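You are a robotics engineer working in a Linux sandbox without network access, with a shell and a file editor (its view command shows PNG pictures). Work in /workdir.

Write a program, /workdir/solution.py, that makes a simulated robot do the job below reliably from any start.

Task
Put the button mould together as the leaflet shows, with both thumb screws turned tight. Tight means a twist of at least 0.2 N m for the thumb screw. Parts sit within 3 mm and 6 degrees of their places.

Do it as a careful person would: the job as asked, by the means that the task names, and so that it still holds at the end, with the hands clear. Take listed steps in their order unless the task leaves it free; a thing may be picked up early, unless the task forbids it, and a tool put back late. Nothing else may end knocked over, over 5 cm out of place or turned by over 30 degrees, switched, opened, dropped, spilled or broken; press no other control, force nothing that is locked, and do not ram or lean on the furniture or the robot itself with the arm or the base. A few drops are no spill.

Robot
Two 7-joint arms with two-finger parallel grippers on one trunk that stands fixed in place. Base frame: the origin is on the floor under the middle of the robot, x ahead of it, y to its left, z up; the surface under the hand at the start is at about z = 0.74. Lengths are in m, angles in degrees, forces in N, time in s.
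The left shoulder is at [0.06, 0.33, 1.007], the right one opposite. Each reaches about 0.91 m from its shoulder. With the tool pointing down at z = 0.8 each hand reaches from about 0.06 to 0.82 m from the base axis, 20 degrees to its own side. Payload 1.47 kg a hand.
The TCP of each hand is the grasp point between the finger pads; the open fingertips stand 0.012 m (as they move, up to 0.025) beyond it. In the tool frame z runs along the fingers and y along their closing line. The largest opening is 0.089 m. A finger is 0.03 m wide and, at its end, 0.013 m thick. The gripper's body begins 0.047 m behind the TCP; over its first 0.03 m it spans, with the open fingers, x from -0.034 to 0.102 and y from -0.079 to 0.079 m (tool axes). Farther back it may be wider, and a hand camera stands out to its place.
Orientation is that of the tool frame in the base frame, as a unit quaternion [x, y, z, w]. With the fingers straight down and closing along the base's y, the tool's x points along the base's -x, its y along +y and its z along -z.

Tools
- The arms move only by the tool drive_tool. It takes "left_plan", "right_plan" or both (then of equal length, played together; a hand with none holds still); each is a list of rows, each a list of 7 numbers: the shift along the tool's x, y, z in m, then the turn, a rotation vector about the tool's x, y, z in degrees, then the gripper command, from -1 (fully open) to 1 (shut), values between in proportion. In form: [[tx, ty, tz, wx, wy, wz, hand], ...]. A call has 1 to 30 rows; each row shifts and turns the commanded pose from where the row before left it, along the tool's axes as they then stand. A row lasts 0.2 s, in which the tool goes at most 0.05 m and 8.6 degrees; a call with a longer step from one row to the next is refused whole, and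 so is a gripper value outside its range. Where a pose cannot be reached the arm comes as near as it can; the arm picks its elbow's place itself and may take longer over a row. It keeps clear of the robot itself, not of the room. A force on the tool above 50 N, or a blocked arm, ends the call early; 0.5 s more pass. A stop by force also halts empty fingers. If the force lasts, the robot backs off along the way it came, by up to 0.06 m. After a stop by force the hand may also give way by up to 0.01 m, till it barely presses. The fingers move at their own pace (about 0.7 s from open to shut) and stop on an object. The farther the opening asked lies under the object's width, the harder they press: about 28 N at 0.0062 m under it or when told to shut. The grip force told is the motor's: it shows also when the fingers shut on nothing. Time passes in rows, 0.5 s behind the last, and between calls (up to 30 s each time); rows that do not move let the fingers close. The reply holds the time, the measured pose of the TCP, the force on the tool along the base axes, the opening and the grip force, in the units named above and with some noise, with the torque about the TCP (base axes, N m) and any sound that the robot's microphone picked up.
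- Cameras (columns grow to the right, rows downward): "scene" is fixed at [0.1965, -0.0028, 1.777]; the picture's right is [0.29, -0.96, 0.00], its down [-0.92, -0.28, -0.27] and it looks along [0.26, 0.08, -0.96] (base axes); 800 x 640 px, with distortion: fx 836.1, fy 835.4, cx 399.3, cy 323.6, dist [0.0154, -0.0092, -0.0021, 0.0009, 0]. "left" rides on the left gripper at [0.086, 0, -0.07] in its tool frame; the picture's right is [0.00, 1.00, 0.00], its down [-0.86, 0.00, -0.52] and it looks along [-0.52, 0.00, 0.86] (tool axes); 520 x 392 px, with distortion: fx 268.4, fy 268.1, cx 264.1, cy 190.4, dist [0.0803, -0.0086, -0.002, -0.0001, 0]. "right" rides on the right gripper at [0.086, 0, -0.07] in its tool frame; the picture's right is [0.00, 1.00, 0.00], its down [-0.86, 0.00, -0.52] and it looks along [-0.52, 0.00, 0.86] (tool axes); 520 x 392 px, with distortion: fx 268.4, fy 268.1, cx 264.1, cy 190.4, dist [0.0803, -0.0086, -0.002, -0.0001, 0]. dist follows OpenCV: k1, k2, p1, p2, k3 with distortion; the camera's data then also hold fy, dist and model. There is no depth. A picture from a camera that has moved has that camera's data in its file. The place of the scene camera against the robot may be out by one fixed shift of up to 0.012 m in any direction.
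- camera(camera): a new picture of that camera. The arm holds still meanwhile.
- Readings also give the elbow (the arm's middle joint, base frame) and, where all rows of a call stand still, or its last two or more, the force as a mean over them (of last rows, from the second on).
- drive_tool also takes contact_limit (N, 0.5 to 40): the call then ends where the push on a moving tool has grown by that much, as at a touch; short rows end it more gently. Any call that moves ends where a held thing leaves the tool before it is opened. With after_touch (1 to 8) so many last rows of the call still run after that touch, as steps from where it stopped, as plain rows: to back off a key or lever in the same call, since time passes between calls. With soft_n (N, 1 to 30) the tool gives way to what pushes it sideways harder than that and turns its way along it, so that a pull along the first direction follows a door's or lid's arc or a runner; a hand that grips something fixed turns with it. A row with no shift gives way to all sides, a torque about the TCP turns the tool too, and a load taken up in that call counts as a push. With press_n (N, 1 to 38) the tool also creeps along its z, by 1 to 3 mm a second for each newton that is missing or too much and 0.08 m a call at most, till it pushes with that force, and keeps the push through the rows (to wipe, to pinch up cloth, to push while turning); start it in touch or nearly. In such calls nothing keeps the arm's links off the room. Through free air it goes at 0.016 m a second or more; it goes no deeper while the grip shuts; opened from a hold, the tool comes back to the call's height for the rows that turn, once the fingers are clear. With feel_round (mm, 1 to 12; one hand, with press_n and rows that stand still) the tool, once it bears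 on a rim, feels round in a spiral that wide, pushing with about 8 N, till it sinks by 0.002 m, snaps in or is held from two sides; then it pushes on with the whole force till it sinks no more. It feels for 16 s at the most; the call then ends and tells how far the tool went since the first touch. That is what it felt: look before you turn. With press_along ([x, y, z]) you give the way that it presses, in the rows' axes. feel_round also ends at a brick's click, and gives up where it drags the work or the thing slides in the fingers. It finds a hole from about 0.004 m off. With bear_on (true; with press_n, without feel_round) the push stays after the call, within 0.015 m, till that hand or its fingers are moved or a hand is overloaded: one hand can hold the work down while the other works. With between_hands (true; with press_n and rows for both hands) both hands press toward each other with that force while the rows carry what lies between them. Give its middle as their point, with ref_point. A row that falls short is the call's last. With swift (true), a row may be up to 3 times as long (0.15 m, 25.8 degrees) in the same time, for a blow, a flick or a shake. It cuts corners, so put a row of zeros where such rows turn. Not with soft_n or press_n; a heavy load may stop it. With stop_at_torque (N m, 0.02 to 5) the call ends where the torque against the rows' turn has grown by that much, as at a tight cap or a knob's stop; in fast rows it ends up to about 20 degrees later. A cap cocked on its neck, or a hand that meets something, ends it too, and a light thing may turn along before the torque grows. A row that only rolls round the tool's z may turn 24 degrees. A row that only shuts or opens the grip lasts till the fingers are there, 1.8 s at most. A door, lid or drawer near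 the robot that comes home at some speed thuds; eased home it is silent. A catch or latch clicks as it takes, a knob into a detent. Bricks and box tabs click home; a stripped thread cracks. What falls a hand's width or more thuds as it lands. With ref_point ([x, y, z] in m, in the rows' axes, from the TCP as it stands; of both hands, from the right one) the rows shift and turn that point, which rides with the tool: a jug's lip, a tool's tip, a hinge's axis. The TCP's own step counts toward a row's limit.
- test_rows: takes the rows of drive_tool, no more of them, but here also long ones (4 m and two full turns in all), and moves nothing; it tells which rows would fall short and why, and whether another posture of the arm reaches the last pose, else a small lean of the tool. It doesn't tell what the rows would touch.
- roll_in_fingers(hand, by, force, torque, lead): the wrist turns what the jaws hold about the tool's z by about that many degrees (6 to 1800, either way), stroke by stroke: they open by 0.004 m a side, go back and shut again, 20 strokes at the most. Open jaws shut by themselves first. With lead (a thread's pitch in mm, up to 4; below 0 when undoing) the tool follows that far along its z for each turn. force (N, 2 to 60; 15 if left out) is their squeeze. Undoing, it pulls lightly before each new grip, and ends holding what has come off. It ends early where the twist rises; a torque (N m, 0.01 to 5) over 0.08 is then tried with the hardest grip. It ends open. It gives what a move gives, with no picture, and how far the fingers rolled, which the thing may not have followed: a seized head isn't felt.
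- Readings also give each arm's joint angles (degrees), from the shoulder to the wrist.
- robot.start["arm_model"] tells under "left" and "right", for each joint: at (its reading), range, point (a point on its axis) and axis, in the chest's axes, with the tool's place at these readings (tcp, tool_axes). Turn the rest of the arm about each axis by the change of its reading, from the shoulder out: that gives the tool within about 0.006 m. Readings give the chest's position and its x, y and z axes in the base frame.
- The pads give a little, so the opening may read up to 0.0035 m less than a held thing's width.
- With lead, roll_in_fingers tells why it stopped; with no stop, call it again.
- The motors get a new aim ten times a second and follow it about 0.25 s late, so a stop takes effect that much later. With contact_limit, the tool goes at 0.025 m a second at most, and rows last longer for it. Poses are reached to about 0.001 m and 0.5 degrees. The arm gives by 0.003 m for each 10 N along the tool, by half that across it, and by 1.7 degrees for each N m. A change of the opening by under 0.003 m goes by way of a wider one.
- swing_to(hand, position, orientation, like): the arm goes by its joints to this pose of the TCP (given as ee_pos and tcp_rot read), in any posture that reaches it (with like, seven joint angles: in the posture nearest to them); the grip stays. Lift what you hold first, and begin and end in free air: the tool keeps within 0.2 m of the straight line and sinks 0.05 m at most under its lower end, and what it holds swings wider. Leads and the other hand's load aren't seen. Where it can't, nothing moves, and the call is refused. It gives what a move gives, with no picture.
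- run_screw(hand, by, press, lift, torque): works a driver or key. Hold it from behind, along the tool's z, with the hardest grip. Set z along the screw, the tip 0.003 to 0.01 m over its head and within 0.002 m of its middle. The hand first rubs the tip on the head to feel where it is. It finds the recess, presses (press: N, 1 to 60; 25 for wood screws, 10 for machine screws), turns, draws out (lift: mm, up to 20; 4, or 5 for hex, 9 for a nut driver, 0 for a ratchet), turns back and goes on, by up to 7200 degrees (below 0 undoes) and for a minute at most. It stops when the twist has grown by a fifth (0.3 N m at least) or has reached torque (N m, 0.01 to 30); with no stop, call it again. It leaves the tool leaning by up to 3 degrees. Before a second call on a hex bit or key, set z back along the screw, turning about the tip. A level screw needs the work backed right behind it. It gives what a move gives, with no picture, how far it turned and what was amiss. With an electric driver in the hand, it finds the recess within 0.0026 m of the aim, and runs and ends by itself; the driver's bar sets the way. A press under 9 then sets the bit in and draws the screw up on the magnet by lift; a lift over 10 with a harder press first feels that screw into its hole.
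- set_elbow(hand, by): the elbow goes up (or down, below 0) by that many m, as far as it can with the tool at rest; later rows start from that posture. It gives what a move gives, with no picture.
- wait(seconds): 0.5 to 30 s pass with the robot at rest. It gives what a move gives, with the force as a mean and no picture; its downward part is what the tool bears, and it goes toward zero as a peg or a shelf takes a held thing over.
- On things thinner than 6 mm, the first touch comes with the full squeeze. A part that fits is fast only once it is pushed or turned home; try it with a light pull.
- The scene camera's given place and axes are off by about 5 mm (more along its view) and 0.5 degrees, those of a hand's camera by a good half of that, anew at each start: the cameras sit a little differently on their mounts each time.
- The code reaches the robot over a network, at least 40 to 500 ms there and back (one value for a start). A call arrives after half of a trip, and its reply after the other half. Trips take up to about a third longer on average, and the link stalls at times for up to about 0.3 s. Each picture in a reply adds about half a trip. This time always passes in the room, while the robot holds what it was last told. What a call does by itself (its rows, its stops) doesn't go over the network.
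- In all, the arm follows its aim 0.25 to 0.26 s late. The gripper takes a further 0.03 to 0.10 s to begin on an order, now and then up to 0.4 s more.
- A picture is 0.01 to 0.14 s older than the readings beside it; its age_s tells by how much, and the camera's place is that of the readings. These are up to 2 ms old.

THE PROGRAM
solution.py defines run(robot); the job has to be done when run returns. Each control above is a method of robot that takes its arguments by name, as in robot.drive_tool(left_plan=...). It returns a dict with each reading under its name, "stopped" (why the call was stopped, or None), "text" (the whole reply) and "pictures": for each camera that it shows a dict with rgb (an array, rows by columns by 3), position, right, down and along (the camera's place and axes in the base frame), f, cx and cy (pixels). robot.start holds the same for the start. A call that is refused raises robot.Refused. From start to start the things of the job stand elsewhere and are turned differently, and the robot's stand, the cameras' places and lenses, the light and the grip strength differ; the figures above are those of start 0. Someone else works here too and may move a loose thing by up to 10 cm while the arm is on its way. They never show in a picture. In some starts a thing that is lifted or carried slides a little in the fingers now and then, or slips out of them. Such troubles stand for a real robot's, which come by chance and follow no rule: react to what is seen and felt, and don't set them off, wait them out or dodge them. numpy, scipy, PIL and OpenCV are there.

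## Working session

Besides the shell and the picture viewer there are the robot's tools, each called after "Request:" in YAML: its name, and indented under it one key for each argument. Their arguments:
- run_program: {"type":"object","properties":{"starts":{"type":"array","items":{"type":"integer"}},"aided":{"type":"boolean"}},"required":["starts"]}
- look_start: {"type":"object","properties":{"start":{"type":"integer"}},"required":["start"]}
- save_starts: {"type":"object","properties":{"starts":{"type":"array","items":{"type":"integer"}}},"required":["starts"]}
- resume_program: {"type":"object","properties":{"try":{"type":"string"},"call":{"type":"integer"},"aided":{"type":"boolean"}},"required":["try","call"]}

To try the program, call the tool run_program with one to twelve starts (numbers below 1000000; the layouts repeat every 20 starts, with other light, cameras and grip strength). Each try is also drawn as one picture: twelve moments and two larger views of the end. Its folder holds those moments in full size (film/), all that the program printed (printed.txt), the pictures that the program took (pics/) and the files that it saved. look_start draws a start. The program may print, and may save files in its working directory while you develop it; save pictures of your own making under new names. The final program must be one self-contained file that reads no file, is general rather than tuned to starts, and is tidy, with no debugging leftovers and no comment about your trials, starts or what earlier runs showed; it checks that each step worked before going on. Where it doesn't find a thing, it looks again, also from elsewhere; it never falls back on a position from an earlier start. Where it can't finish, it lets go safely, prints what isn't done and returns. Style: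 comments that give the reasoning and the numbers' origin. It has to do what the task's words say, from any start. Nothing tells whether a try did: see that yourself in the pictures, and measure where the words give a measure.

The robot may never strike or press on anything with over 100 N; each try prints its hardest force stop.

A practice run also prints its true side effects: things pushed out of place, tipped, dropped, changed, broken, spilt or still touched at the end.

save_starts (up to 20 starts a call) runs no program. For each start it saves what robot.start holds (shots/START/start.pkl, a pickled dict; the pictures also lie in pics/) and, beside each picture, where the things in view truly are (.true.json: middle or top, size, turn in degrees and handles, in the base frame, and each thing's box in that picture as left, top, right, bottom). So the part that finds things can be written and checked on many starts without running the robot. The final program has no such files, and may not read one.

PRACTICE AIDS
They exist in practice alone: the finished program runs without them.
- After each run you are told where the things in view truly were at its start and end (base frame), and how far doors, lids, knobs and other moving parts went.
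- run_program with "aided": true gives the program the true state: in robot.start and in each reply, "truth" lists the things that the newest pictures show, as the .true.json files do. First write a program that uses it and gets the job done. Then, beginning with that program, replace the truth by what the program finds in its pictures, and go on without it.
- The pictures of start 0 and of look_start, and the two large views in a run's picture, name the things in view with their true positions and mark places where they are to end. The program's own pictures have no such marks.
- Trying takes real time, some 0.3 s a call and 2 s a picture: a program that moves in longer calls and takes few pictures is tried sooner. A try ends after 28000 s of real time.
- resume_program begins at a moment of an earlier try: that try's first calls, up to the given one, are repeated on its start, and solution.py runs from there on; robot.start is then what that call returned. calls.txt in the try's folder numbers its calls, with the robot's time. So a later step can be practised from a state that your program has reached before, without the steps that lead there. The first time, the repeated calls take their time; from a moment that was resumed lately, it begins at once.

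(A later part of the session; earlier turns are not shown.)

```bash
cd /workdir && ls src tmp | head -150 && wc -l src/* && cat build.py
```

```text
src:
a_base.py
b_things.py
c_arm.py
d_room.py
e_plan.py
f_view.py
g_find.py
h_stray.py
i_hands.py
j_survey.py
k_job.py

tmp:
a.png
bench.pkl
built.py
corr.npy
drift.pkl
dropdata.py
e1.py
e2.py
ed.py
f0.pkl
f1.pkl
held.pkl
inject.py
leaf.png
log.pkl
m.png
m2.png
mk.py
mkbench.py
mkheld.py
mounts0.pkl
o.txt
o0.txt
o1.txt
p0.txt
p1.txt
pa0.txt
pa1.txt
pick1.py
pics.py
plan_all.py
probe8.py
probe_survey.py
sc0.png
sc1.png
sc2.png
sc3.png
sc4.png
src_before_strays
stray.py
t1.py
t10.py
t11.py
t12.py
t13.py
t2.py
t20.py
t21.py
t22.py
t23.py
t24.py
t25.py
t26.py
t27.py
t28.py
t3.py
t30.py
t31.py
t32.py
t33.py
t34.py
t35.py
t36.py
t37.py
t38.py
t39.py
t4.py
t40.py
t41.py
t42.py
t43.py
t44.py
t5.py
t6.py
t7.py
t8.py
t9.py
trace.txt
world_012_start23.pkl
world_012_start24.pkl
world_012_start25.pkl
world_012_start26.pkl
world_012_start29.pkl
world_012_start30.pkl
world_012_start34.pkl
world_012_start35.pkl
z5.png
   82 src/a_base.py
  139 src/b_things.py
  184 src/c_arm.py
  187 src/d_room.py
  104 src/e_plan.py
  319 src/f_view.py
   85 src/g_find.py
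  162 src/h_stray.py
   87 src/i_hands.py
   85 src/j_survey.py
  325 src/k_job.py
 1759 total
import glob,sys
def source(dev=True):
    text=''.join(open(f).read() for f in sorted(glob.glob('/workdir/src/?_*.py')))
    return text if dev else ''.join(l for l in text.splitlines(True) if not l.rstrip().endswith('# DEV'))
def load():
    import os
    open(f'/workdir/tmp/built{os.getpid()}','w').write(source()+'\nNOTES=False\ndef inject(*a): pass\ndef note(*a):\n    if NOTES: print("NOTE",*a)\n'); os.replace(f'/workdir/tmp/built{os.getpid()}','/workdir/tmp/built.py'); sys.path.insert(0,'/workdir/tmp')
    import built; return built
if __name__=='__main__':
    dev='dev' in sys.argv
    open('/workdir/solution.py','w').write(source(dev)+(open('/workdir/harness.py').read() if dev else '')+''.join(open(f).read() for f in sys.argv[2:]))
```

```bash
cd /workdir && cat src/a_base* src/b_things* src/c_arm*
```

```text
"""Assembles the button mould in the leaflet's order.

The base is fixed to the bench (step 1). Into it go the four cores (2), the locating pin (3) and
the four pillars (4); the springs go over the pillars (5), the stripper plate over all (6), and
the two thumb screws are turned tight (7).

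Both hand cameras are first calibrated on the base's holes. Every part is then found in pictures,
gripped in a way that suits both its place and its seat, felt into the seat and checked there.
Lengths are in m, forces in N; poses are 4 x 4 matrices in the robot's base frame.
"""
import re
from dataclasses import dataclass, replace
from itertools import product

import cv2
import numpy as np
from scipy.ndimage import binary_erosion, gaussian_filter, gaussian_filter1d
from scipy.optimize import least_squares
from scipy.spatial import cKDTree
from scipy.spatial.transform import Rotation

X, Y, Z = np.eye(3)
NOTHING = np.zeros((0, 3))      # an empty cloud of points
BENCH = 0.74                    # the bench top, from the robot's data
SAFE = BENCH + 0.125            # what travels stays above this; the finished mould is 0.12 high


class Trouble(Exception):
    """A step did not work out; the text says what was seen or felt."""


# ---------------------------------------------------------------- poses

def unit(v):
    return v / np.linalg.norm(v, axis=-1, keepdims=True)


def shift(v):
    pose = np.eye(4)
    pose[:3, 3] = v
    return pose


def turn(axis, degrees):
    pose = np.eye(4)
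    pose[:3, :3] = Rotation.from_rotvec(np.radians(degrees) * axis).as_matrix()
    return pose


def nudge(six):
    """The pose given by a shift and a rotation vector in radians."""
    pose = shift(six[:3])
    pose[:3, :3] = Rotation.from_rotvec(six[3:]).as_matrix()
    return pose


def carry(pose, points):
    """Points given in a pose's frame (or in each of a stack of poses), in the outer frame."""
    return points @ np.swapaxes(pose[..., :3, :3], -1, -2) + pose[..., None, :3, 3]


def along(foot, axis):
    """The pose of a round thing: z is its axis, and y lies level."""
    level = np.cross(Z, axis)
    level = unit(level) if np.linalg.norm(level) > 1e-6 else Y
    pose = shift(foot)
    pose[:3, :3] = np.column_stack([np.cross(level, axis), level, axis])
    return pose


def lean_of(pose):
    """Degrees between a pose's z and the vertical."""
    return np.degrees(np.arccos(np.clip(pose[2, 2], -1, 1)))


def apart(a, b):
    """The level distance between two points."""
    return np.hypot(a[0] - b[0], a[1] - b[1])


inverse = np.linalg.inv
DOWN = turn(Y, 180)             # fingers straight down, closing along y


# ---------------------------------------------------------------- the things
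# Sizes were measured in calibrated close-up pictures.

@dataclass(frozen=True, eq=False)
class Kind:
    """A round part. Heights count along its axis from the end that goes in first."""
    name: str
    count: int
    cue: str                    # its colour, see View.colour_cues
    profile: tuple              # (height, radius) from foot to top
    rims: tuple                 # the heights of the rims that show in its outline, its top face last
    width: float                # its diameter where it is gripped
    tips: float                 # how far down the fingertips come when it stands
    pinch: float                # where it is pinched when it lies
    seat: float                 # the height of its foot over the base's face when it is home

    @property
    def length(self):
        return self.profile[-1][0]

    @property
    def face(self):
        return self.rims[-1]

    def radius(self, height):
        return np.interp(height, *np.transpose(self.profile))


CORE = Kind("core", 4, "copper",
            ((0, .0113), (.0007, .012), (.02, .012), (.0201, .0135), (.053, .0135), (.062, .0115),
             (.0621, .002), (.067, .002)), (.0007, .0201, .053, .062), .027, .029, .038, -.02)
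PIN = Kind("locating pin", 1, "copper", ((0, .0044), (.0007, .005), (.059, .005), (.062, .0035)),
           (.0007, .059, .062), .01, .046, .048, -.02)
PILLAR = Kind("pillar", 4, "pale", ((0, .0054), (.0007, .006), (.069, .006), (.076, .0037)),
              (.0007, .069, .076), .012, .04, .052, -.02)
SPRING = Kind("spring", 4, "blue",
              ((0, .0075), (.001, .0095), (.0025, .0104), (.0195, .0104), (.021, .0095), (.022, .0075)),
              (.0025, .0195), .021, .006, .011, 0.)
SCREW = Kind("thumb screw", 2, "black",
             ((0, .0033), (.001, .0038), (.038, .0038), (.0381, .007), (.066, .007), (.0661, .0137),
              (.08, .0137)), (.001, .0381, .0661, .08), .028, .066, .073, -.008)
KINDS = (CORE, PIN, PILLAR, SPRING, SCREW)
# Where there is no room at a screw's head, it is moved by its neck or by its thread.
SCREW_GRIPS = (SCREW, replace(SCREW, width=.014, pinch=.047), replace(SCREW, width=.0076, pinch=.015))
GROOVES = (.0585, .0635)        # the heights of the two dark rings near a pillar's top
PITCH = .00125                  # of an M8 thread
THREAD_ENTRY = -.001            # the height of a screw's foot when it is stood in its hole


@dataclass(frozen=True, eq=False)
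class Block:
    """A flat thing with holes. Its pose is the middle of its top face, y along its length."""
    name: str
    half: tuple                 # half its width and length
    top: float                  # the face's height over the bench
    holes: tuple                # (x, y, radius)
    width: float = 0.           # the thickness of its lifting eye


CORE_HOLES = tuple(product((-.024, .024), (-.031, .031)))
PILLAR_HOLES = tuple(product((-.04, .04), (-.066, .066)))
SCREW_HOLES = ((0, -.066), (0, .066))
PIN_HOLES = ((-.044, 0),)
SEATS = {CORE: CORE_HOLES, PIN: PIN_HOLES, PILLAR: PILLAR_HOLES, SPRING: PILLAR_HOLES,
         SCREW: SCREW_HOLES}
RACK_PLACES = tuple((-.028, .047 * k) for k in (-1.5, -.5, .5, 1.5))


def mould_holes(*radii):
    groups = (CORE_HOLES, PILLAR_HOLES, SCREW_HOLES, PIN_HOLES)
    return tuple((x, y, radius) for group, radius in zip(groups, radii) for x, y in group)


BASE = Block("base", (.06, .085), .04, mould_holes(.0121, .00615, .004, .00515))
PLATE = Block("stripper plate", (.056, .082), .022, mould_holes(.014, .0065, .00455, .00575), .008)
RACK = Block("pillar rack", (.052, .095), .018, tuple((.028, y, .0125) for _, y in RACK_PLACES))
STAND = Block("pin block", (.02, .07), .04, ((0, -.05, .005), (0, .05, .005)))
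EYE_TOP = .037                  # the lifting eye's top over the plate's face
PLATE_THICKNESS = .008
PLATE_SEAT = SPRING.length + PLATE_THICKNESS    # the plate's face over the base's, when home
LEAFLET_HALF, LEAFLET_HEIGHT, LEAFLET_LEAN = .215, .28, 28  # it leans back by that many degrees


@dataclass(eq=False)
class Part:
    kind: Kind
    pose: np.ndarray            # at its foot, z along its axis
    score: float = 1.           # how well the picture agreed with it

    def at(self, height):
        return self.pose[:3, 3] + height * self.pose[:3, 2]

    @property
    def middle(self):
        return self.at(self.kind.length / 2)

    @property
    def stands(self):
        return lean_of(self.pose) < 25


def rings(kind, count, step=None):
    """Rings of points round a part, as an array of heights by angles by 3."""
    heights = np.array(kind.profile)[:, 0]
    if step:
        heights = np.union1d(heights, np.arange(0, kind.length, step))
    angles = np.linspace(0, 2 * np.pi, count, endpoint=False)
    circle = np.column_stack([np.cos(angles), np.sin(angles), 0 * angles])
    return kind.radius(heights)[:, None, None] * circle + heights[:, None, None] * Z


def box_points(low, high, step):
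    """Points on the top and the sides of a box."""
    ticks = [np.linspace(a, b, int((b - a) / step) + 2) for a, b in zip(low, high)]
    grid = np.stack(np.meshgrid(*ticks), -1).reshape(-1, 3)
    return grid[(np.isclose(grid[:, :2], low[:2]) | np.isclose(grid[:, :2], high[:2])).any(1)
                | np.isclose(grid[:, 2], high[2])]


# The H-shaped rest on which the plate comes, in the plate's frame.
REST = np.vstack([box_points((-x, y0, -PLATE.top), (x, y1, -PLATE_THICKNESS), .005)
                  for x, y0, y1 in ((.066, -.056, -.046), (.066, .046, .056), (.005, -.046, .046))])


def skin(thing):
    """Points on a thing's surface in its own frame, dense enough to stop a finger."""
    if isinstance(thing, Kind):
        return np.vstack([rings(thing, 16, .004).reshape(-1, 3), thing.length * Z])
    x, y = thing.half
    points = box_points((-x, -y, -thing.top), (x, y, 0), .005)
    if thing is BASE:           # its wider foot and the hose nipples at the back
        return np.vstack([points, box_points((-x - .003, -y - .016, -.04), (x + .003, y + .016, -.02), .005),
                          *(box_points((x, side - .005, -.03), (x + .027, side + .005, -.008), .005)
                            for side in (-.05, .05))])
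    if thing is PLATE:
        return np.vstack([points, box_points((-.014, -.004, 0), (.014, .004, EYE_TOP), .005)])
    return points


# ---------------------------------------------------------------- the arms

WIDEST = 0.089                  # the largest opening
PAD = 0.015                     # half a finger's width


def tip_of(opening):
    """How far the fingertips stand beyond the TCP: they swing on 55 mm links (12 to 25 mm)."""
    return np.sqrt(.055 ** 2 - (opening / 2 - .009) ** 2) - .03


def hand_boxes(narrow, wide):
    """Boxes (low corner, high corner) in the tool frame that hold the hand at these openings."""
    tip, inner, outer = max(tip_of(narrow), tip_of(wide)), narrow / 2, wide / 2
    boxes = [((-.034, -.05, -.15), (.034, .05, -.047)),             # body
             ((.034, -.016, -.115), (.115, .016, -.06))]            # camera and its stalk
    for thick, start, end in ((.007, .012, 0), (.013, .052, .012), (.035, .11, .052)):
        boxes.append(((-PAD, inner, tip - start), (PAD, outer + thick, tip - end)))
        boxes.append(((-PAD, -outer - thick, tip - start), (PAD, -inner, tip - end)))
    return np.array(boxes)


def corners_of(boxes):
    return np.array([corner for box in boxes for corner in product(*box.T)])


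class Arm:
    """One arm: its model, its latest readings and its simple moves."""

    # Joint 3 is held at each of these while the rest is solved; that spans the elbow's freedom.
    ELBOW_TURNS = np.radians([-90, -60, -40, -25, -12, 0, 12, 25, 40, 60, 90])

    # Each joint keeps 8 degrees off its stops and within these bounds. A stretched elbow jerks; and
    # for an arm folded onto itself, swing_to picks another posture and with it an unchecked way.
    HABITS = np.array([(-180, -80, -180, 45, -120, -35, -180), (180, 90, 180, 169, 120, 125, 180)])

    def __init__(self, robot, readings, side):
        self.robot, self.readings, self.side = robot, readings, side
        self.outward = 1 if side == "left" else -1          # the arms mirror each other
        model = robot.start["arm_model"][side]
        chest = shift(robot.start["chest position"])
        chest[:3, :3] = np.transpose(robot.start["chest axes"])
        self.zero = np.radians(model["at"])
        self.limits = np.radians(np.clip(np.add(model["range"], (8, -8)), *self.HABITS[..., None]))
        self.points = carry(chest, np.array(model["point"]))
        self.axes = unit(np.array(model["axis"]) @ chest[:3, :3].T)
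        tool = shift(model["tcp"])
        tool[:3, :3] = Rotation.from_matrix(np.transpose(model["tool_axes"])).as_matrix()
        self.tool = chest @ tool
        picture = robot.start["pictures"][side]
        camera = shift(picture["position"])
        camera[:3, :3] = Rotation.from_matrix(
            np.transpose([picture[axis] for axis in ("right", "down", "along")])).as_matrix()
        self.camera = inverse(self.pose) @ camera       # its given place in the tool frame
        self.mount = np.zeros(6)        # where it truly sits against that
        self.aim = WIDEST               # the opening asked for
        self.resting = self.joints      # the posture in which it waits while the other arm works
        self.load = NOTHING             # the outline of what it holds, in the tool frame
        self.tried = []                 # the postures from which it has reached down in this step

    # -- readings

    def read(self, name):
        return np.array(self.readings[f"{self.side}_{name}"], float)

    @property
    def pose(self):
        pose = shift(self.read("ee_pos"))
        pose[:3, :3] = Rotation.from_quat(self.read("tcp_rot")).as_matrix()
        return pose

    @property
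    def joints(self):
        return np.radians(self.read("joint angles"))

    @property
    def opening(self):
        return float(self.read("opening"))

    # -- model; each takes a stack of postures

    def forward(self, joints):
        """The tool's poses, and a point on each joint's axis with its direction."""
        spin, slide = np.tile(np.eye(3), (len(joints), 1, 1)), np.zeros((len(joints), 3))
        points, axes = [], []
        for point, axis, angle in zip(self.points, self.axes, (joints - self.zero).T):
            points.append(spin @ point + slide)
            axes.append(spin @ axis)
            spin = spin @ Rotation.from_rotvec(angle[:, None] * axis).as_matrix()
            slide = points[-1] - spin @ point
        moved = np.tile(np.eye(4), (len(joints), 1, 1))
        moved[:, :3, :3], moved[:, :3, 3] = spin, slide
        return moved @ self.tool, np.stack(points, 1), np.stack(axes, 1)

    def follow(self, joints, goals, rounds, free=np.ones(7)):
        """Least joint steps toward the goals, as drive_tool takes them; and which got there."""
        for _ in range(rounds):
            poses, points, axes = self.forward(joints)
            twist = Rotation.from_matrix(goals[:, :3, :3] @ np.swapaxes(poses[:, :3, :3], 1, 2))
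            error = np.hstack([goals[:, :3, 3] - poses[:, :3, 3], twist.as_rotvec()])
            effect = np.dstack([np.cross(axes, poses[:, None, :3, 3] - points), axes]) * free[:, None]
            square = np.swapaxes(effect, 1, 2) @ effect + 1e-5 * np.eye(6)
            step = (effect @ np.linalg.solve(square, error[..., None]))[..., 0]
            joints = joints + step / np.maximum(1, abs(step).max(1, keepdims=True) / .4)
        return joints, abs(error).max(1) < 5e-4

    def postures(self, goals):
        """For each goal one posture per elbow turn, as one stack; and which reach their goal."""
        goals = np.repeat(goals, len(self.ELBOW_TURNS), 0)
        wrist = goals[:, :3, 3] - .25 * goals[:, :3, 2] - self.points[0]
        joints = np.tile(np.radians([0., 0, 0, 120, 0, 60, 0]), (len(goals), 1))
        joints[:, 2] = np.resize(self.ELBOW_TURNS, len(goals))
        joints[:, 0] = -self.outward * np.arctan2(wrist[:, 1], wrist[:, 0]) - joints[:, 2]
        poses, _, axes = self.forward(joints)
        joints[:, 6] = np.arctan2((np.cross(poses[:, :3, 1], goals[:, :3, 1]) * axes[:, 6]).sum(1),
                                  (poses[:, :3, 1] * goals[:, :3, 1]).sum(1))
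        joints, reached = self.follow(joints, goals, 14, np.array([1., 1, 0, 1, 1, 1, 1]))
        return (joints + np.pi) % (2 * np.pi) - np.pi, reached

    def within_limits(self, joints):
        return ((joints > self.limits[:, 0]) & (joints < self.limits[:, 1])).all(1)

    def balls(self, joints):
        """Balls that cover the arm from the elbow to the gripper's body: centres and radii.

        Their places were fitted to the arm's outline in pictures. The elbow's housing and the
        forearm's bow both stand out to the arm's own side.
        """
        poses, points, axes = self.forward(joints)
        elbow, wrist = points[:, 3], points[:, 5]
        hinge, bow = self.outward * axes[:, 3], self.outward * axes[:, 5]
        back = axes[:, 4] * np.sign(((elbow - wrist) * axes[:, 4]).sum(1, keepdims=True))
        balls = [(elbow, .05), (elbow + .07 * hinge, .05), (wrist + .3 * back + .045 * hinge, .052),
                 (wrist + .24 * back, .05), (wrist + .18 * back, .048),
                 (wrist + .13 * back + .03 * bow, .04), (wrist + .07 * back + .065 * bow, .036),
                 (wrist + .06 * bow, .046), (wrist, .046), (wrist - .04 * bow, .046)]
        balls += [(poses[:, :3, 3] - k * poses[:, :3, 2], .046) for k in (.28, .24, .2, .16)]
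        return np.stack([centre for centre, _ in balls], 1), np.array([r for _, r in balls])

    # -- moves

    def call(self, control, **arguments):
        reply = getattr(self.robot, control)(**arguments)
        self.readings.update({name: value for name, value in reply.items()
                              if name.startswith(("left_", "right_"))})
        return reply

    def drive(self, steps, **options):
        rows = [[*map(float, step), 1 - 2 * self.aim / WIDEST] for step in steps]
        return self.call("drive_tool", **{f"{self.side}_plan": rows}, **options)

    def line(self, goal, pace=.03, **options):
        """A straight move, `pace` per row. Only a touch asked for may end it; tells whether one did."""
        start = self.pose
        way = goal[:3, 3] - start[:3, 3]
        twist = Rotation.from_matrix(start[:3, :3].T @ goal[:3, :3]).as_rotvec(degrees=True)
        if np.linalg.norm(twist) < .25:     # the readings' last digit is 0.11 degrees
            twist = 0 * twist
        count = int(min(30, max(np.linalg.norm(way) / pace, np.linalg.norm(twist) / 8) + 1))
        spins = start[:3, :3] @ Rotation.from_rotvec(
            np.outer(np.arange(count) / count, twist), degrees=True).as_matrix()
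        stopped = self.drive([[*(way @ spin / count), *(twist / count)] for spin in spins],
                             **options)["stopped"]
        if stopped and "contact_limit" not in options:
            raise Trouble(stopped)
        return bool(stopped)

    def rise(self, height, pace=.03, **options):
        return self.line(shift(height * Z) @ self.pose, pace, **options)

    def fingers(self, opening):
        self.aim = opening
        self.drive([np.zeros(6)])

    def holds(self, thing):
        """The pads give, so the opening may read 3.5 mm less than a held thing's width."""
        return abs(self.opening - thing.width) < .004

    def swing(self, joints, goal):
        return self.call("swing_to", hand=self.side, position=goal[:3, 3].tolist(),
                         orientation=Rotation.from_matrix(goal[:3, :3]).as_quat().tolist(),
                         like=np.degrees(joints).tolist())["stopped"]
```

```bash
cd /workdir && cat src/d_room* src/e_plan*
```

```text
# ---------------------------------------------------------------- keeping clear

class Room:
    """What is known of the bench, and how much room a hand or an arm has there."""

    def __init__(self, arms):
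        self.arms = arms
        self.blocks = {}                # the pose of each flat thing
        self.loose, self.fitted = [], []
        self.plate_is_on = False
        self.rest = NOTHING             # points on the rest on which the plate came
        self.leaflet = None             # the middle of its lower edge, x pointing behind it
        self.front = .2                 # the bench's near edge
        # Until the wall on the left is seen: the left arm's shoulder surely has room to turn.
        self.wall = .45
        self.neighbour = -.45           # where the next workplace begins on the right

    def seat(self, kind, hole):
        return self.blocks[BASE] @ shift((*hole, kind.seat))

    def missing(self, kind):
        return kind.count - sum(part.kind is kind for part in self.loose + self.fitted)

    @property
    def window(self):
        """The corners of the part of the bench where the job's things can be."""
        return (self.front, self.neighbour), (self.front + .6, self.wall - .015)

    def shapes(self, without=None, parts=True):
        """The leaflet, the next workplace, the blocks and the fitted parts as convex clouds of points."""
        back = LEAFLET_HEIGHT * np.tan(np.radians(LEAFLET_LEAN))
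        section = ((0, 0), (back, LEAFLET_HEIGHT), (back + .05, LEAFLET_HEIGHT), (back + .05, 0))
        shapes = [carry(self.leaflet, np.array([(x, side * LEAFLET_HALF, z)
                                                for (x, z), side in product(section, (-1, 1))]))]
        shapes.append(np.array([*product((self.front, self.front + .6), (self.neighbour, self.neighbour - .25),
                                         [BENCH])]))
        shapes += [carry(pose, skin(block)) for block, pose in self.blocks.items() if block is not without]
        return shapes + [carry(part.pose, skin(part.kind)) for part in self.fitted if parts]

    def floor_at(self, points):
        """The height of the top block at each point, or else of the bench."""
        floor = np.full(points.shape[:-1], BENCH)
        for block, pose in self.blocks.items():
            over = (abs((points - pose[:3, 3]) @ pose[:3, :2]) < block.half).all(-1)
            floor = np.maximum(floor, over * pose[2, 3])
        return floor

    def cloud(self, without=None, finished=False):
        """Points on everything on the bench, now or once the mould is `finished` but for its screws."""
        blocks, parts = dict(self.blocks), self.loose + self.fitted
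        if finished:
            blocks[PLATE] = blocks[BASE] @ shift(PLATE_SEAT * Z)
            parts = [part for part in parts if part.kind is SCREW]
            parts += [Part(kind, self.seat(kind, hole)) for kind in (CORE, PIN, PILLAR) for hole in SEATS[kind]]
        points = [carry(pose, skin(block)) for block, pose in blocks.items() if block is not without]
        points += [carry(part.pose, skin(part.kind)) for part in parts if part is not without]
        return np.vstack([*points, self.rest])

    def free_spots(self, cloud):
        """Places on the bench with room for a hand all round, the handiest first."""
        (x0, y0), (x1, y1) = self.window
        spots = np.array([*product(np.arange(x0 + .08, x1, .02), np.arange(y0 + .1, y1, .02), [BENCH])])
        room = np.minimum(self.gap_to_walls(spots) - .04, cKDTree(cloud[:, :2]).query(spots[:, :2])[0])
        # Both hands work best about 0.45 ahead and 0.2 to their own side.
        worth = np.minimum(room, .08) - .1 * np.hypot(spots[:, 0] - .45, abs(spots[:, 1]) - .2)
        chosen = []
        for k in np.argsort(-worth):
            if room[k] > .045 and all(apart(spots[k], spot) > .07 for spot in chosen):
                chosen.append(spots[k])
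        return chosen[:5]

    def gap_to_walls(self, points):
        """The distance of points from the wall, the next workplace and the leaflet with all behind it."""
        over = points[..., 2] - BENCH - LEAFLET_HEIGHT          # nothing on the bench is taller
        gap = np.minimum(self.wall - points[..., 1], np.maximum(over, points[..., 1] - self.neighbour))
        if self.leaflet is None:        # until it is seen, it may stand anywhere well ahead
            return np.minimum(gap, np.maximum(over, .5 - points[..., 0]))
        x, y, z = np.moveaxis((points - self.leaflet[:3, 3]) @ self.leaflet[:3, :3], -1, 0)
        lean = np.radians(LEAFLET_LEAN)
        faces = [z * np.sin(lean) - x * np.cos(lean), abs(y) - LEAFLET_HALF, over]
        return np.minimum(gap, np.maximum.reduce(faces))

    def arm_gap(self, arm, joints, outline, now=False):
        """For each posture the least room of the arm, and of `outline` in its tool frame.

        The other arm is taken as it stands `now`, or else as resting.
        """
        centres, radii = arm.balls(joints)
        hand = carry(arm.forward(joints)[0], outline)
        points = np.concatenate([centres, hand], 1)
        radii = np.concatenate([radii, np.zeros(len(outline))])
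        gap = self.gap_to_walls(points)
        # The trunk's mast stands just behind the robot's middle.
        gap = np.minimum(gap, np.hypot(points[..., 0] + .05, points[..., 1]) - .1)
        for other in self.arms:
            # Each arm stands on a column that widens at the shoulder.
            x, y, z = np.moveaxis(points - other.points[0], -1, 0)
            column = np.maximum(np.hypot(x, y) - np.where(z > -.1, .1, .07), z - .06)
            first = 7 if other is arm else 0            # its own elbow belongs there
            gap[:, first:] = np.minimum(gap, column)[:, first:]
            if other is not arm:
                posture = (other.joints if now else other.resting)[None]
                theirs, sizes = other.balls(posture)
                theirs = np.vstack([theirs[0], carry(other.forward(posture)[0][0], -.05 * Z[None])])
                spans = np.linalg.norm(points[:, :, None] - theirs, axis=-1) - np.append(sizes, .12)
                gap = np.minimum(gap, spans.min(2) - .02)
        gap[:, :centres.shape[1]] = np.minimum(gap[:, :centres.shape[1]], centres[..., 2] - SAFE + .02)
        return (gap - radii).min(1)

    def hand_gap(self, poses, boxes, cloud):
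        """For each tool pose the least room between the hand and the things on the bench."""
        near = cloud[np.linalg.norm(cloud - poses[:, :3, 3].mean(0), axis=1) < .2]
        middles, halves = boxes.mean(1), np.diff(boxes, axis=1)[:, 0] / 2
        gaps = np.full(len(poses), .05)
        for k, pose in enumerate(poses):
            if len(near):
                beyond = abs(carry(inverse(pose), near)[:, None] - middles) - halves
                gaps[k] = min(.05, np.linalg.norm(np.maximum(beyond, 0), axis=2).min())
        # The bench itself is known to a fraction of a mm, so it gets 3 mm of credit.
        return np.minimum(gaps, carry(poses, corners_of(boxes))[..., 2].min(1) - BENCH + .003)

    def path_is_free(self, arm, postures):
        """Whether swings through these postures keep clear, or as clear as their ends are."""
        outline = np.vstack([corners_of(hand_boxes(arm.opening, arm.opening)), arm.load])
        path = np.vstack([np.linspace(a, b, int(abs(b - a).max() / .07) + 2)
                          for a, b in zip(postures, postures[1:])])
        gaps = self.arm_gap(arm, path, outline, now=True)
        lowest = carry(arm.forward(path)[0], outline)[..., 2].min(1)
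        return (gaps.min() > min(.012, gaps[0], gaps[-1]) - .002
                and lowest.min() > min(SAFE, lowest[0], lowest[-1]) - .008)

    def route(self, arm, goal):
        """Postures to swing through to a goal posture: straight, else by way of open air."""
        start = arm.joints
        if self.path_is_free(arm, [start, goal]):
            return [goal]
        ends = arm.forward(np.array([start, goal]))[0][:, :3, 3]
        high = max(BENCH + .25, ends[:, 2].max())
        spots = [(*ends.mean(0)[:2], high), (.45, .12 * arm.outward, high),
                 (.4, .2 * arm.outward, high + .08), (.5, 0, high + .08)]
        vias, reached = arm.postures(np.array([shift(spot) @ turn(Z, 180) @ DOWN for spot in spots]))
        vias = vias[reached & arm.within_limits(vias)]
        routes = []
        for via in vias:        # the wrist is turned on the way there, on the way on, or in between
            first, last = np.append(via[:6], start[6]), np.append(via[:6], goal[6])
            routes += [[(first + last) / 2], [first], [last], [first, last]]
        # A slanting hand with a long load may need a way round that none of these give.
        others = (start + goal) / 2 + np.random.default_rng(0).normal(0, .3, (400, 7))
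        lift = arm.forward(others)[0][:, 2, 3] - ends[:, 2].max()
        for choice in (routes, others[arm.within_limits(others) & (lift > 0) & (lift < .15), None]):
            for way in sorted(([start, *route, goal] for route in choice),
                              key=lambda way: len(way) * .5 + abs(np.diff(way, axis=0)).max(1).sum()):
                if self.path_is_free(arm, way):
                    return way[1:]
        return None

    def stances(self, arm, lows, highs, outline, start):
        """Postures at the high poses from which the arm can also go straight to the low ones.

        Gives (cost, index of the pose, posture), best first. The cost counts the joints' way
        from `start`, a low elbow, a twisted wrist and want of room; and a posture already tried
        in this step, so that a new attempt differs from the one that failed.
        """
        joints, good = arm.postures(highs)
        which = np.repeat(np.arange(len(highs)), len(arm.ELBOW_TURNS))
        good &= arm.within_limits(joints)
        joints, which = joints[good], which[good]
        if not len(joints):
            return []
        lower, good = joints, np.ones(len(joints), bool)
        gap = self.arm_gap(arm, joints, outline)
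        for share in (.5, 1):
            lower, reached = arm.follow(lower, (highs + share * (lows - highs))[which], 5)
            good &= reached & arm.within_limits(lower)
            gap = np.minimum(gap, self.arm_gap(arm, lower, outline))
        # Where joint 3 has to turn far, the shoulder is near its singularity and the elbow may go either way.
        good &= (gap > .008) & (abs(lower - joints) < (1, 1, .35, 1, 1, 1, 1)).all(1)
        _, points, axes = arm.forward(lower)
        cost = (abs(joints - start) @ (.15, .1, .15, .1, .1, .1, .12) + 3 * axes[:, 3, 2] ** 2
                + .3 * abs(lower[:, 4]) + .15 * abs(lower[:, 2]) + 60 * np.maximum(.03 - gap, 0)
                + 2 * np.maximum(np.radians(65) - lower[:, 3], 0))
        for tried in arm.tried:
            near = abs(joints - tried) < .35
            cost += .5 * near[:, :4].all(1) + near.all(1)
        return [(cost[k], which[k], joints[k]) for k in np.argsort(cost) if good[k]]


# ---------------------------------------------------------------- choosing a grip

DEEP = .010                     # a standing part's axis crosses the pads this far from their tips
EVERY_WAY = np.arange(0, 360, 15)
SLANTS = (30, 42, 54, 66)       # of the tool to a lying part; it then leans as much to hold it upright


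@dataclass(eq=False)
class Reach:
    """One end of a carry: where the thing is, the tool's pose there and above, and the posture."""
    arm: Arm
    hold: np.ndarray            # the tool's pose in the thing's frame
    thing: np.ndarray
    high: np.ndarray
    joints: np.ndarray
    opening: float              # as wide as the neighbours allow
    cost: float

    @property
    def low(self):
        return self.thing @ self.hold


def standing_holds(kind):
    """Ways to hold an upright part, each with a penalty. The tool leans only to gain reach."""
    asides = (0, .006, -.006) if kind is PIN else (0,)      # the pin's seat is close to two cores
    for tilt, aside in product((0, 15, -15, 30, -30), asides):
        angle = np.radians(tilt)
        height = kind.tips + DEEP * np.cos(angle) + PAD * abs(np.sin(angle))
        yield (abs(tilt) / 10 + 20 * abs(aside), shift(height * Z) @ turn(Y, tilt) @ DOWN
               @ shift((aside, 0, DEEP - tip_of(kind.width))))


def lying_holds(part, tilts):
    """Ways to hold a lying part with the tool at these angles to its axis, each with a penalty.

    The fingers' lowest corner stays 2 mm over the bench. The part then lies along a chord of the
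    pads; the chord's middle is put at the pinch, and a short chord holds badly.
    """
    kind = part.kind
    depth = min(part.at(kind.pinch)[2] - carry(part.pose, skin(kind))[:, 2].min() - .002, .011)
    pad = np.array([(x, 0, tip_of(kind.width) - z)
                    for x, z in product(np.linspace(-PAD, PAD, 61), np.linspace(0, .03, 61))])
    for tilt, flip in product(tilts, (0, 180)):
        hold = shift(kind.pinch * Z) @ turn(Y, -tilt) @ DOWN @ turn(Z, flip)
        heights = carry(part.pose @ hold, pad)[:, 2]
        chord = pad[abs(heights - heights.min() - depth) < .0004]
        length = np.linalg.norm(np.ptp(chord, axis=0))
        yield (abs(tilt - 42) / 15 + 150 * max(0, .015 - length), hold @ shift(-chord.mean(0)))


def best_reach(room, arm, thing, poses, hold, cloud, start, margins, lift):
    """The best of these poses of a thing at which to take or leave it with this hold.

    The hand comes straight down by at least `lift`, its fingers a margin wider than the thing on
    either side. It needs 1.5 mm of room, and less than 6 mm counts against a pose.
    """
    width, lows = thing.width, poses @ hold
    shoulder = np.linalg.norm(lows[:, :3, 3] - .3 * lows[:, :3, 2] - arm.points[0], axis=1)
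    poses, lows = poses[shoulder < .8], lows[shoulder < .8]
    if not len(poses):
        return None
    penalties, openings = np.full(len(lows), np.inf), np.zeros(len(lows))
    for rank, margin in enumerate(margins):
        todo = penalties > .4 * rank
        if todo.any():
            boxes = hand_boxes(width, width + 2 * margin)
            gaps = np.min([room.hand_gap(shift(up * Z) @ lows[todo], boxes, cloud)
                           for up in (0, .03)], axis=0)
            penalty = np.where(gaps > .0015, .4 * rank + 500 * np.maximum(.006 - gaps, 0), np.inf)
            openings[todo] = np.where(penalty < penalties[todo], width + 2 * margin, openings[todo])
            penalties[todo] = np.minimum(penalty, penalties[todo])
    free = np.flatnonzero(penalties < np.inf)
    if not len(free):
        return None
    rise = max(lift, SAFE - poses[0, 2, 3] + .01)       # the plate hangs 8 mm under its face
    highs = shift(rise * Z) @ lows[free]
    outline = corners_of(hand_boxes(width, width + 2 * margins[0]))
    found = [Reach(arm, hold, poses[free[k]], highs[k], joints, openings[free[k]],
                   cost + penalties[free[k]])
             for cost, k, joints in room.stances(arm, lows[free], highs, outline, start)]
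    return min(found, key=lambda reach: reach.cost, default=None)


def spun(pose, angles=EVERY_WAY):
    """A pose turned about its own axis: a round part looks the same in each of these."""
    return np.array([pose @ turn(Z, angle) for angle in angles])


def plan_carry(room, thing, sources, targets, holds, cloud, arm):
    """The hold that suits both ends of a carry best: a Reach for each, or None."""
    best, least = None, np.inf
    for penalty, hold in sorted(holds, key=lambda hold: hold[0]):
        if penalty + .5 > least:
            break
        take = best_reach(room, arm, thing, sources, hold, cloud, arm.joints, (.011, .007, .004), .1)
        if take is None or penalty + take.cost > least:
            continue
        leave = best_reach(room, arm, thing, targets, hold, cloud, take.joints, (.004, .0025), .1)
        if leave is not None and penalty + take.cost + leave.cost < least:
            best, least = (take, leave), penalty + take.cost + leave.cost
    return best
```

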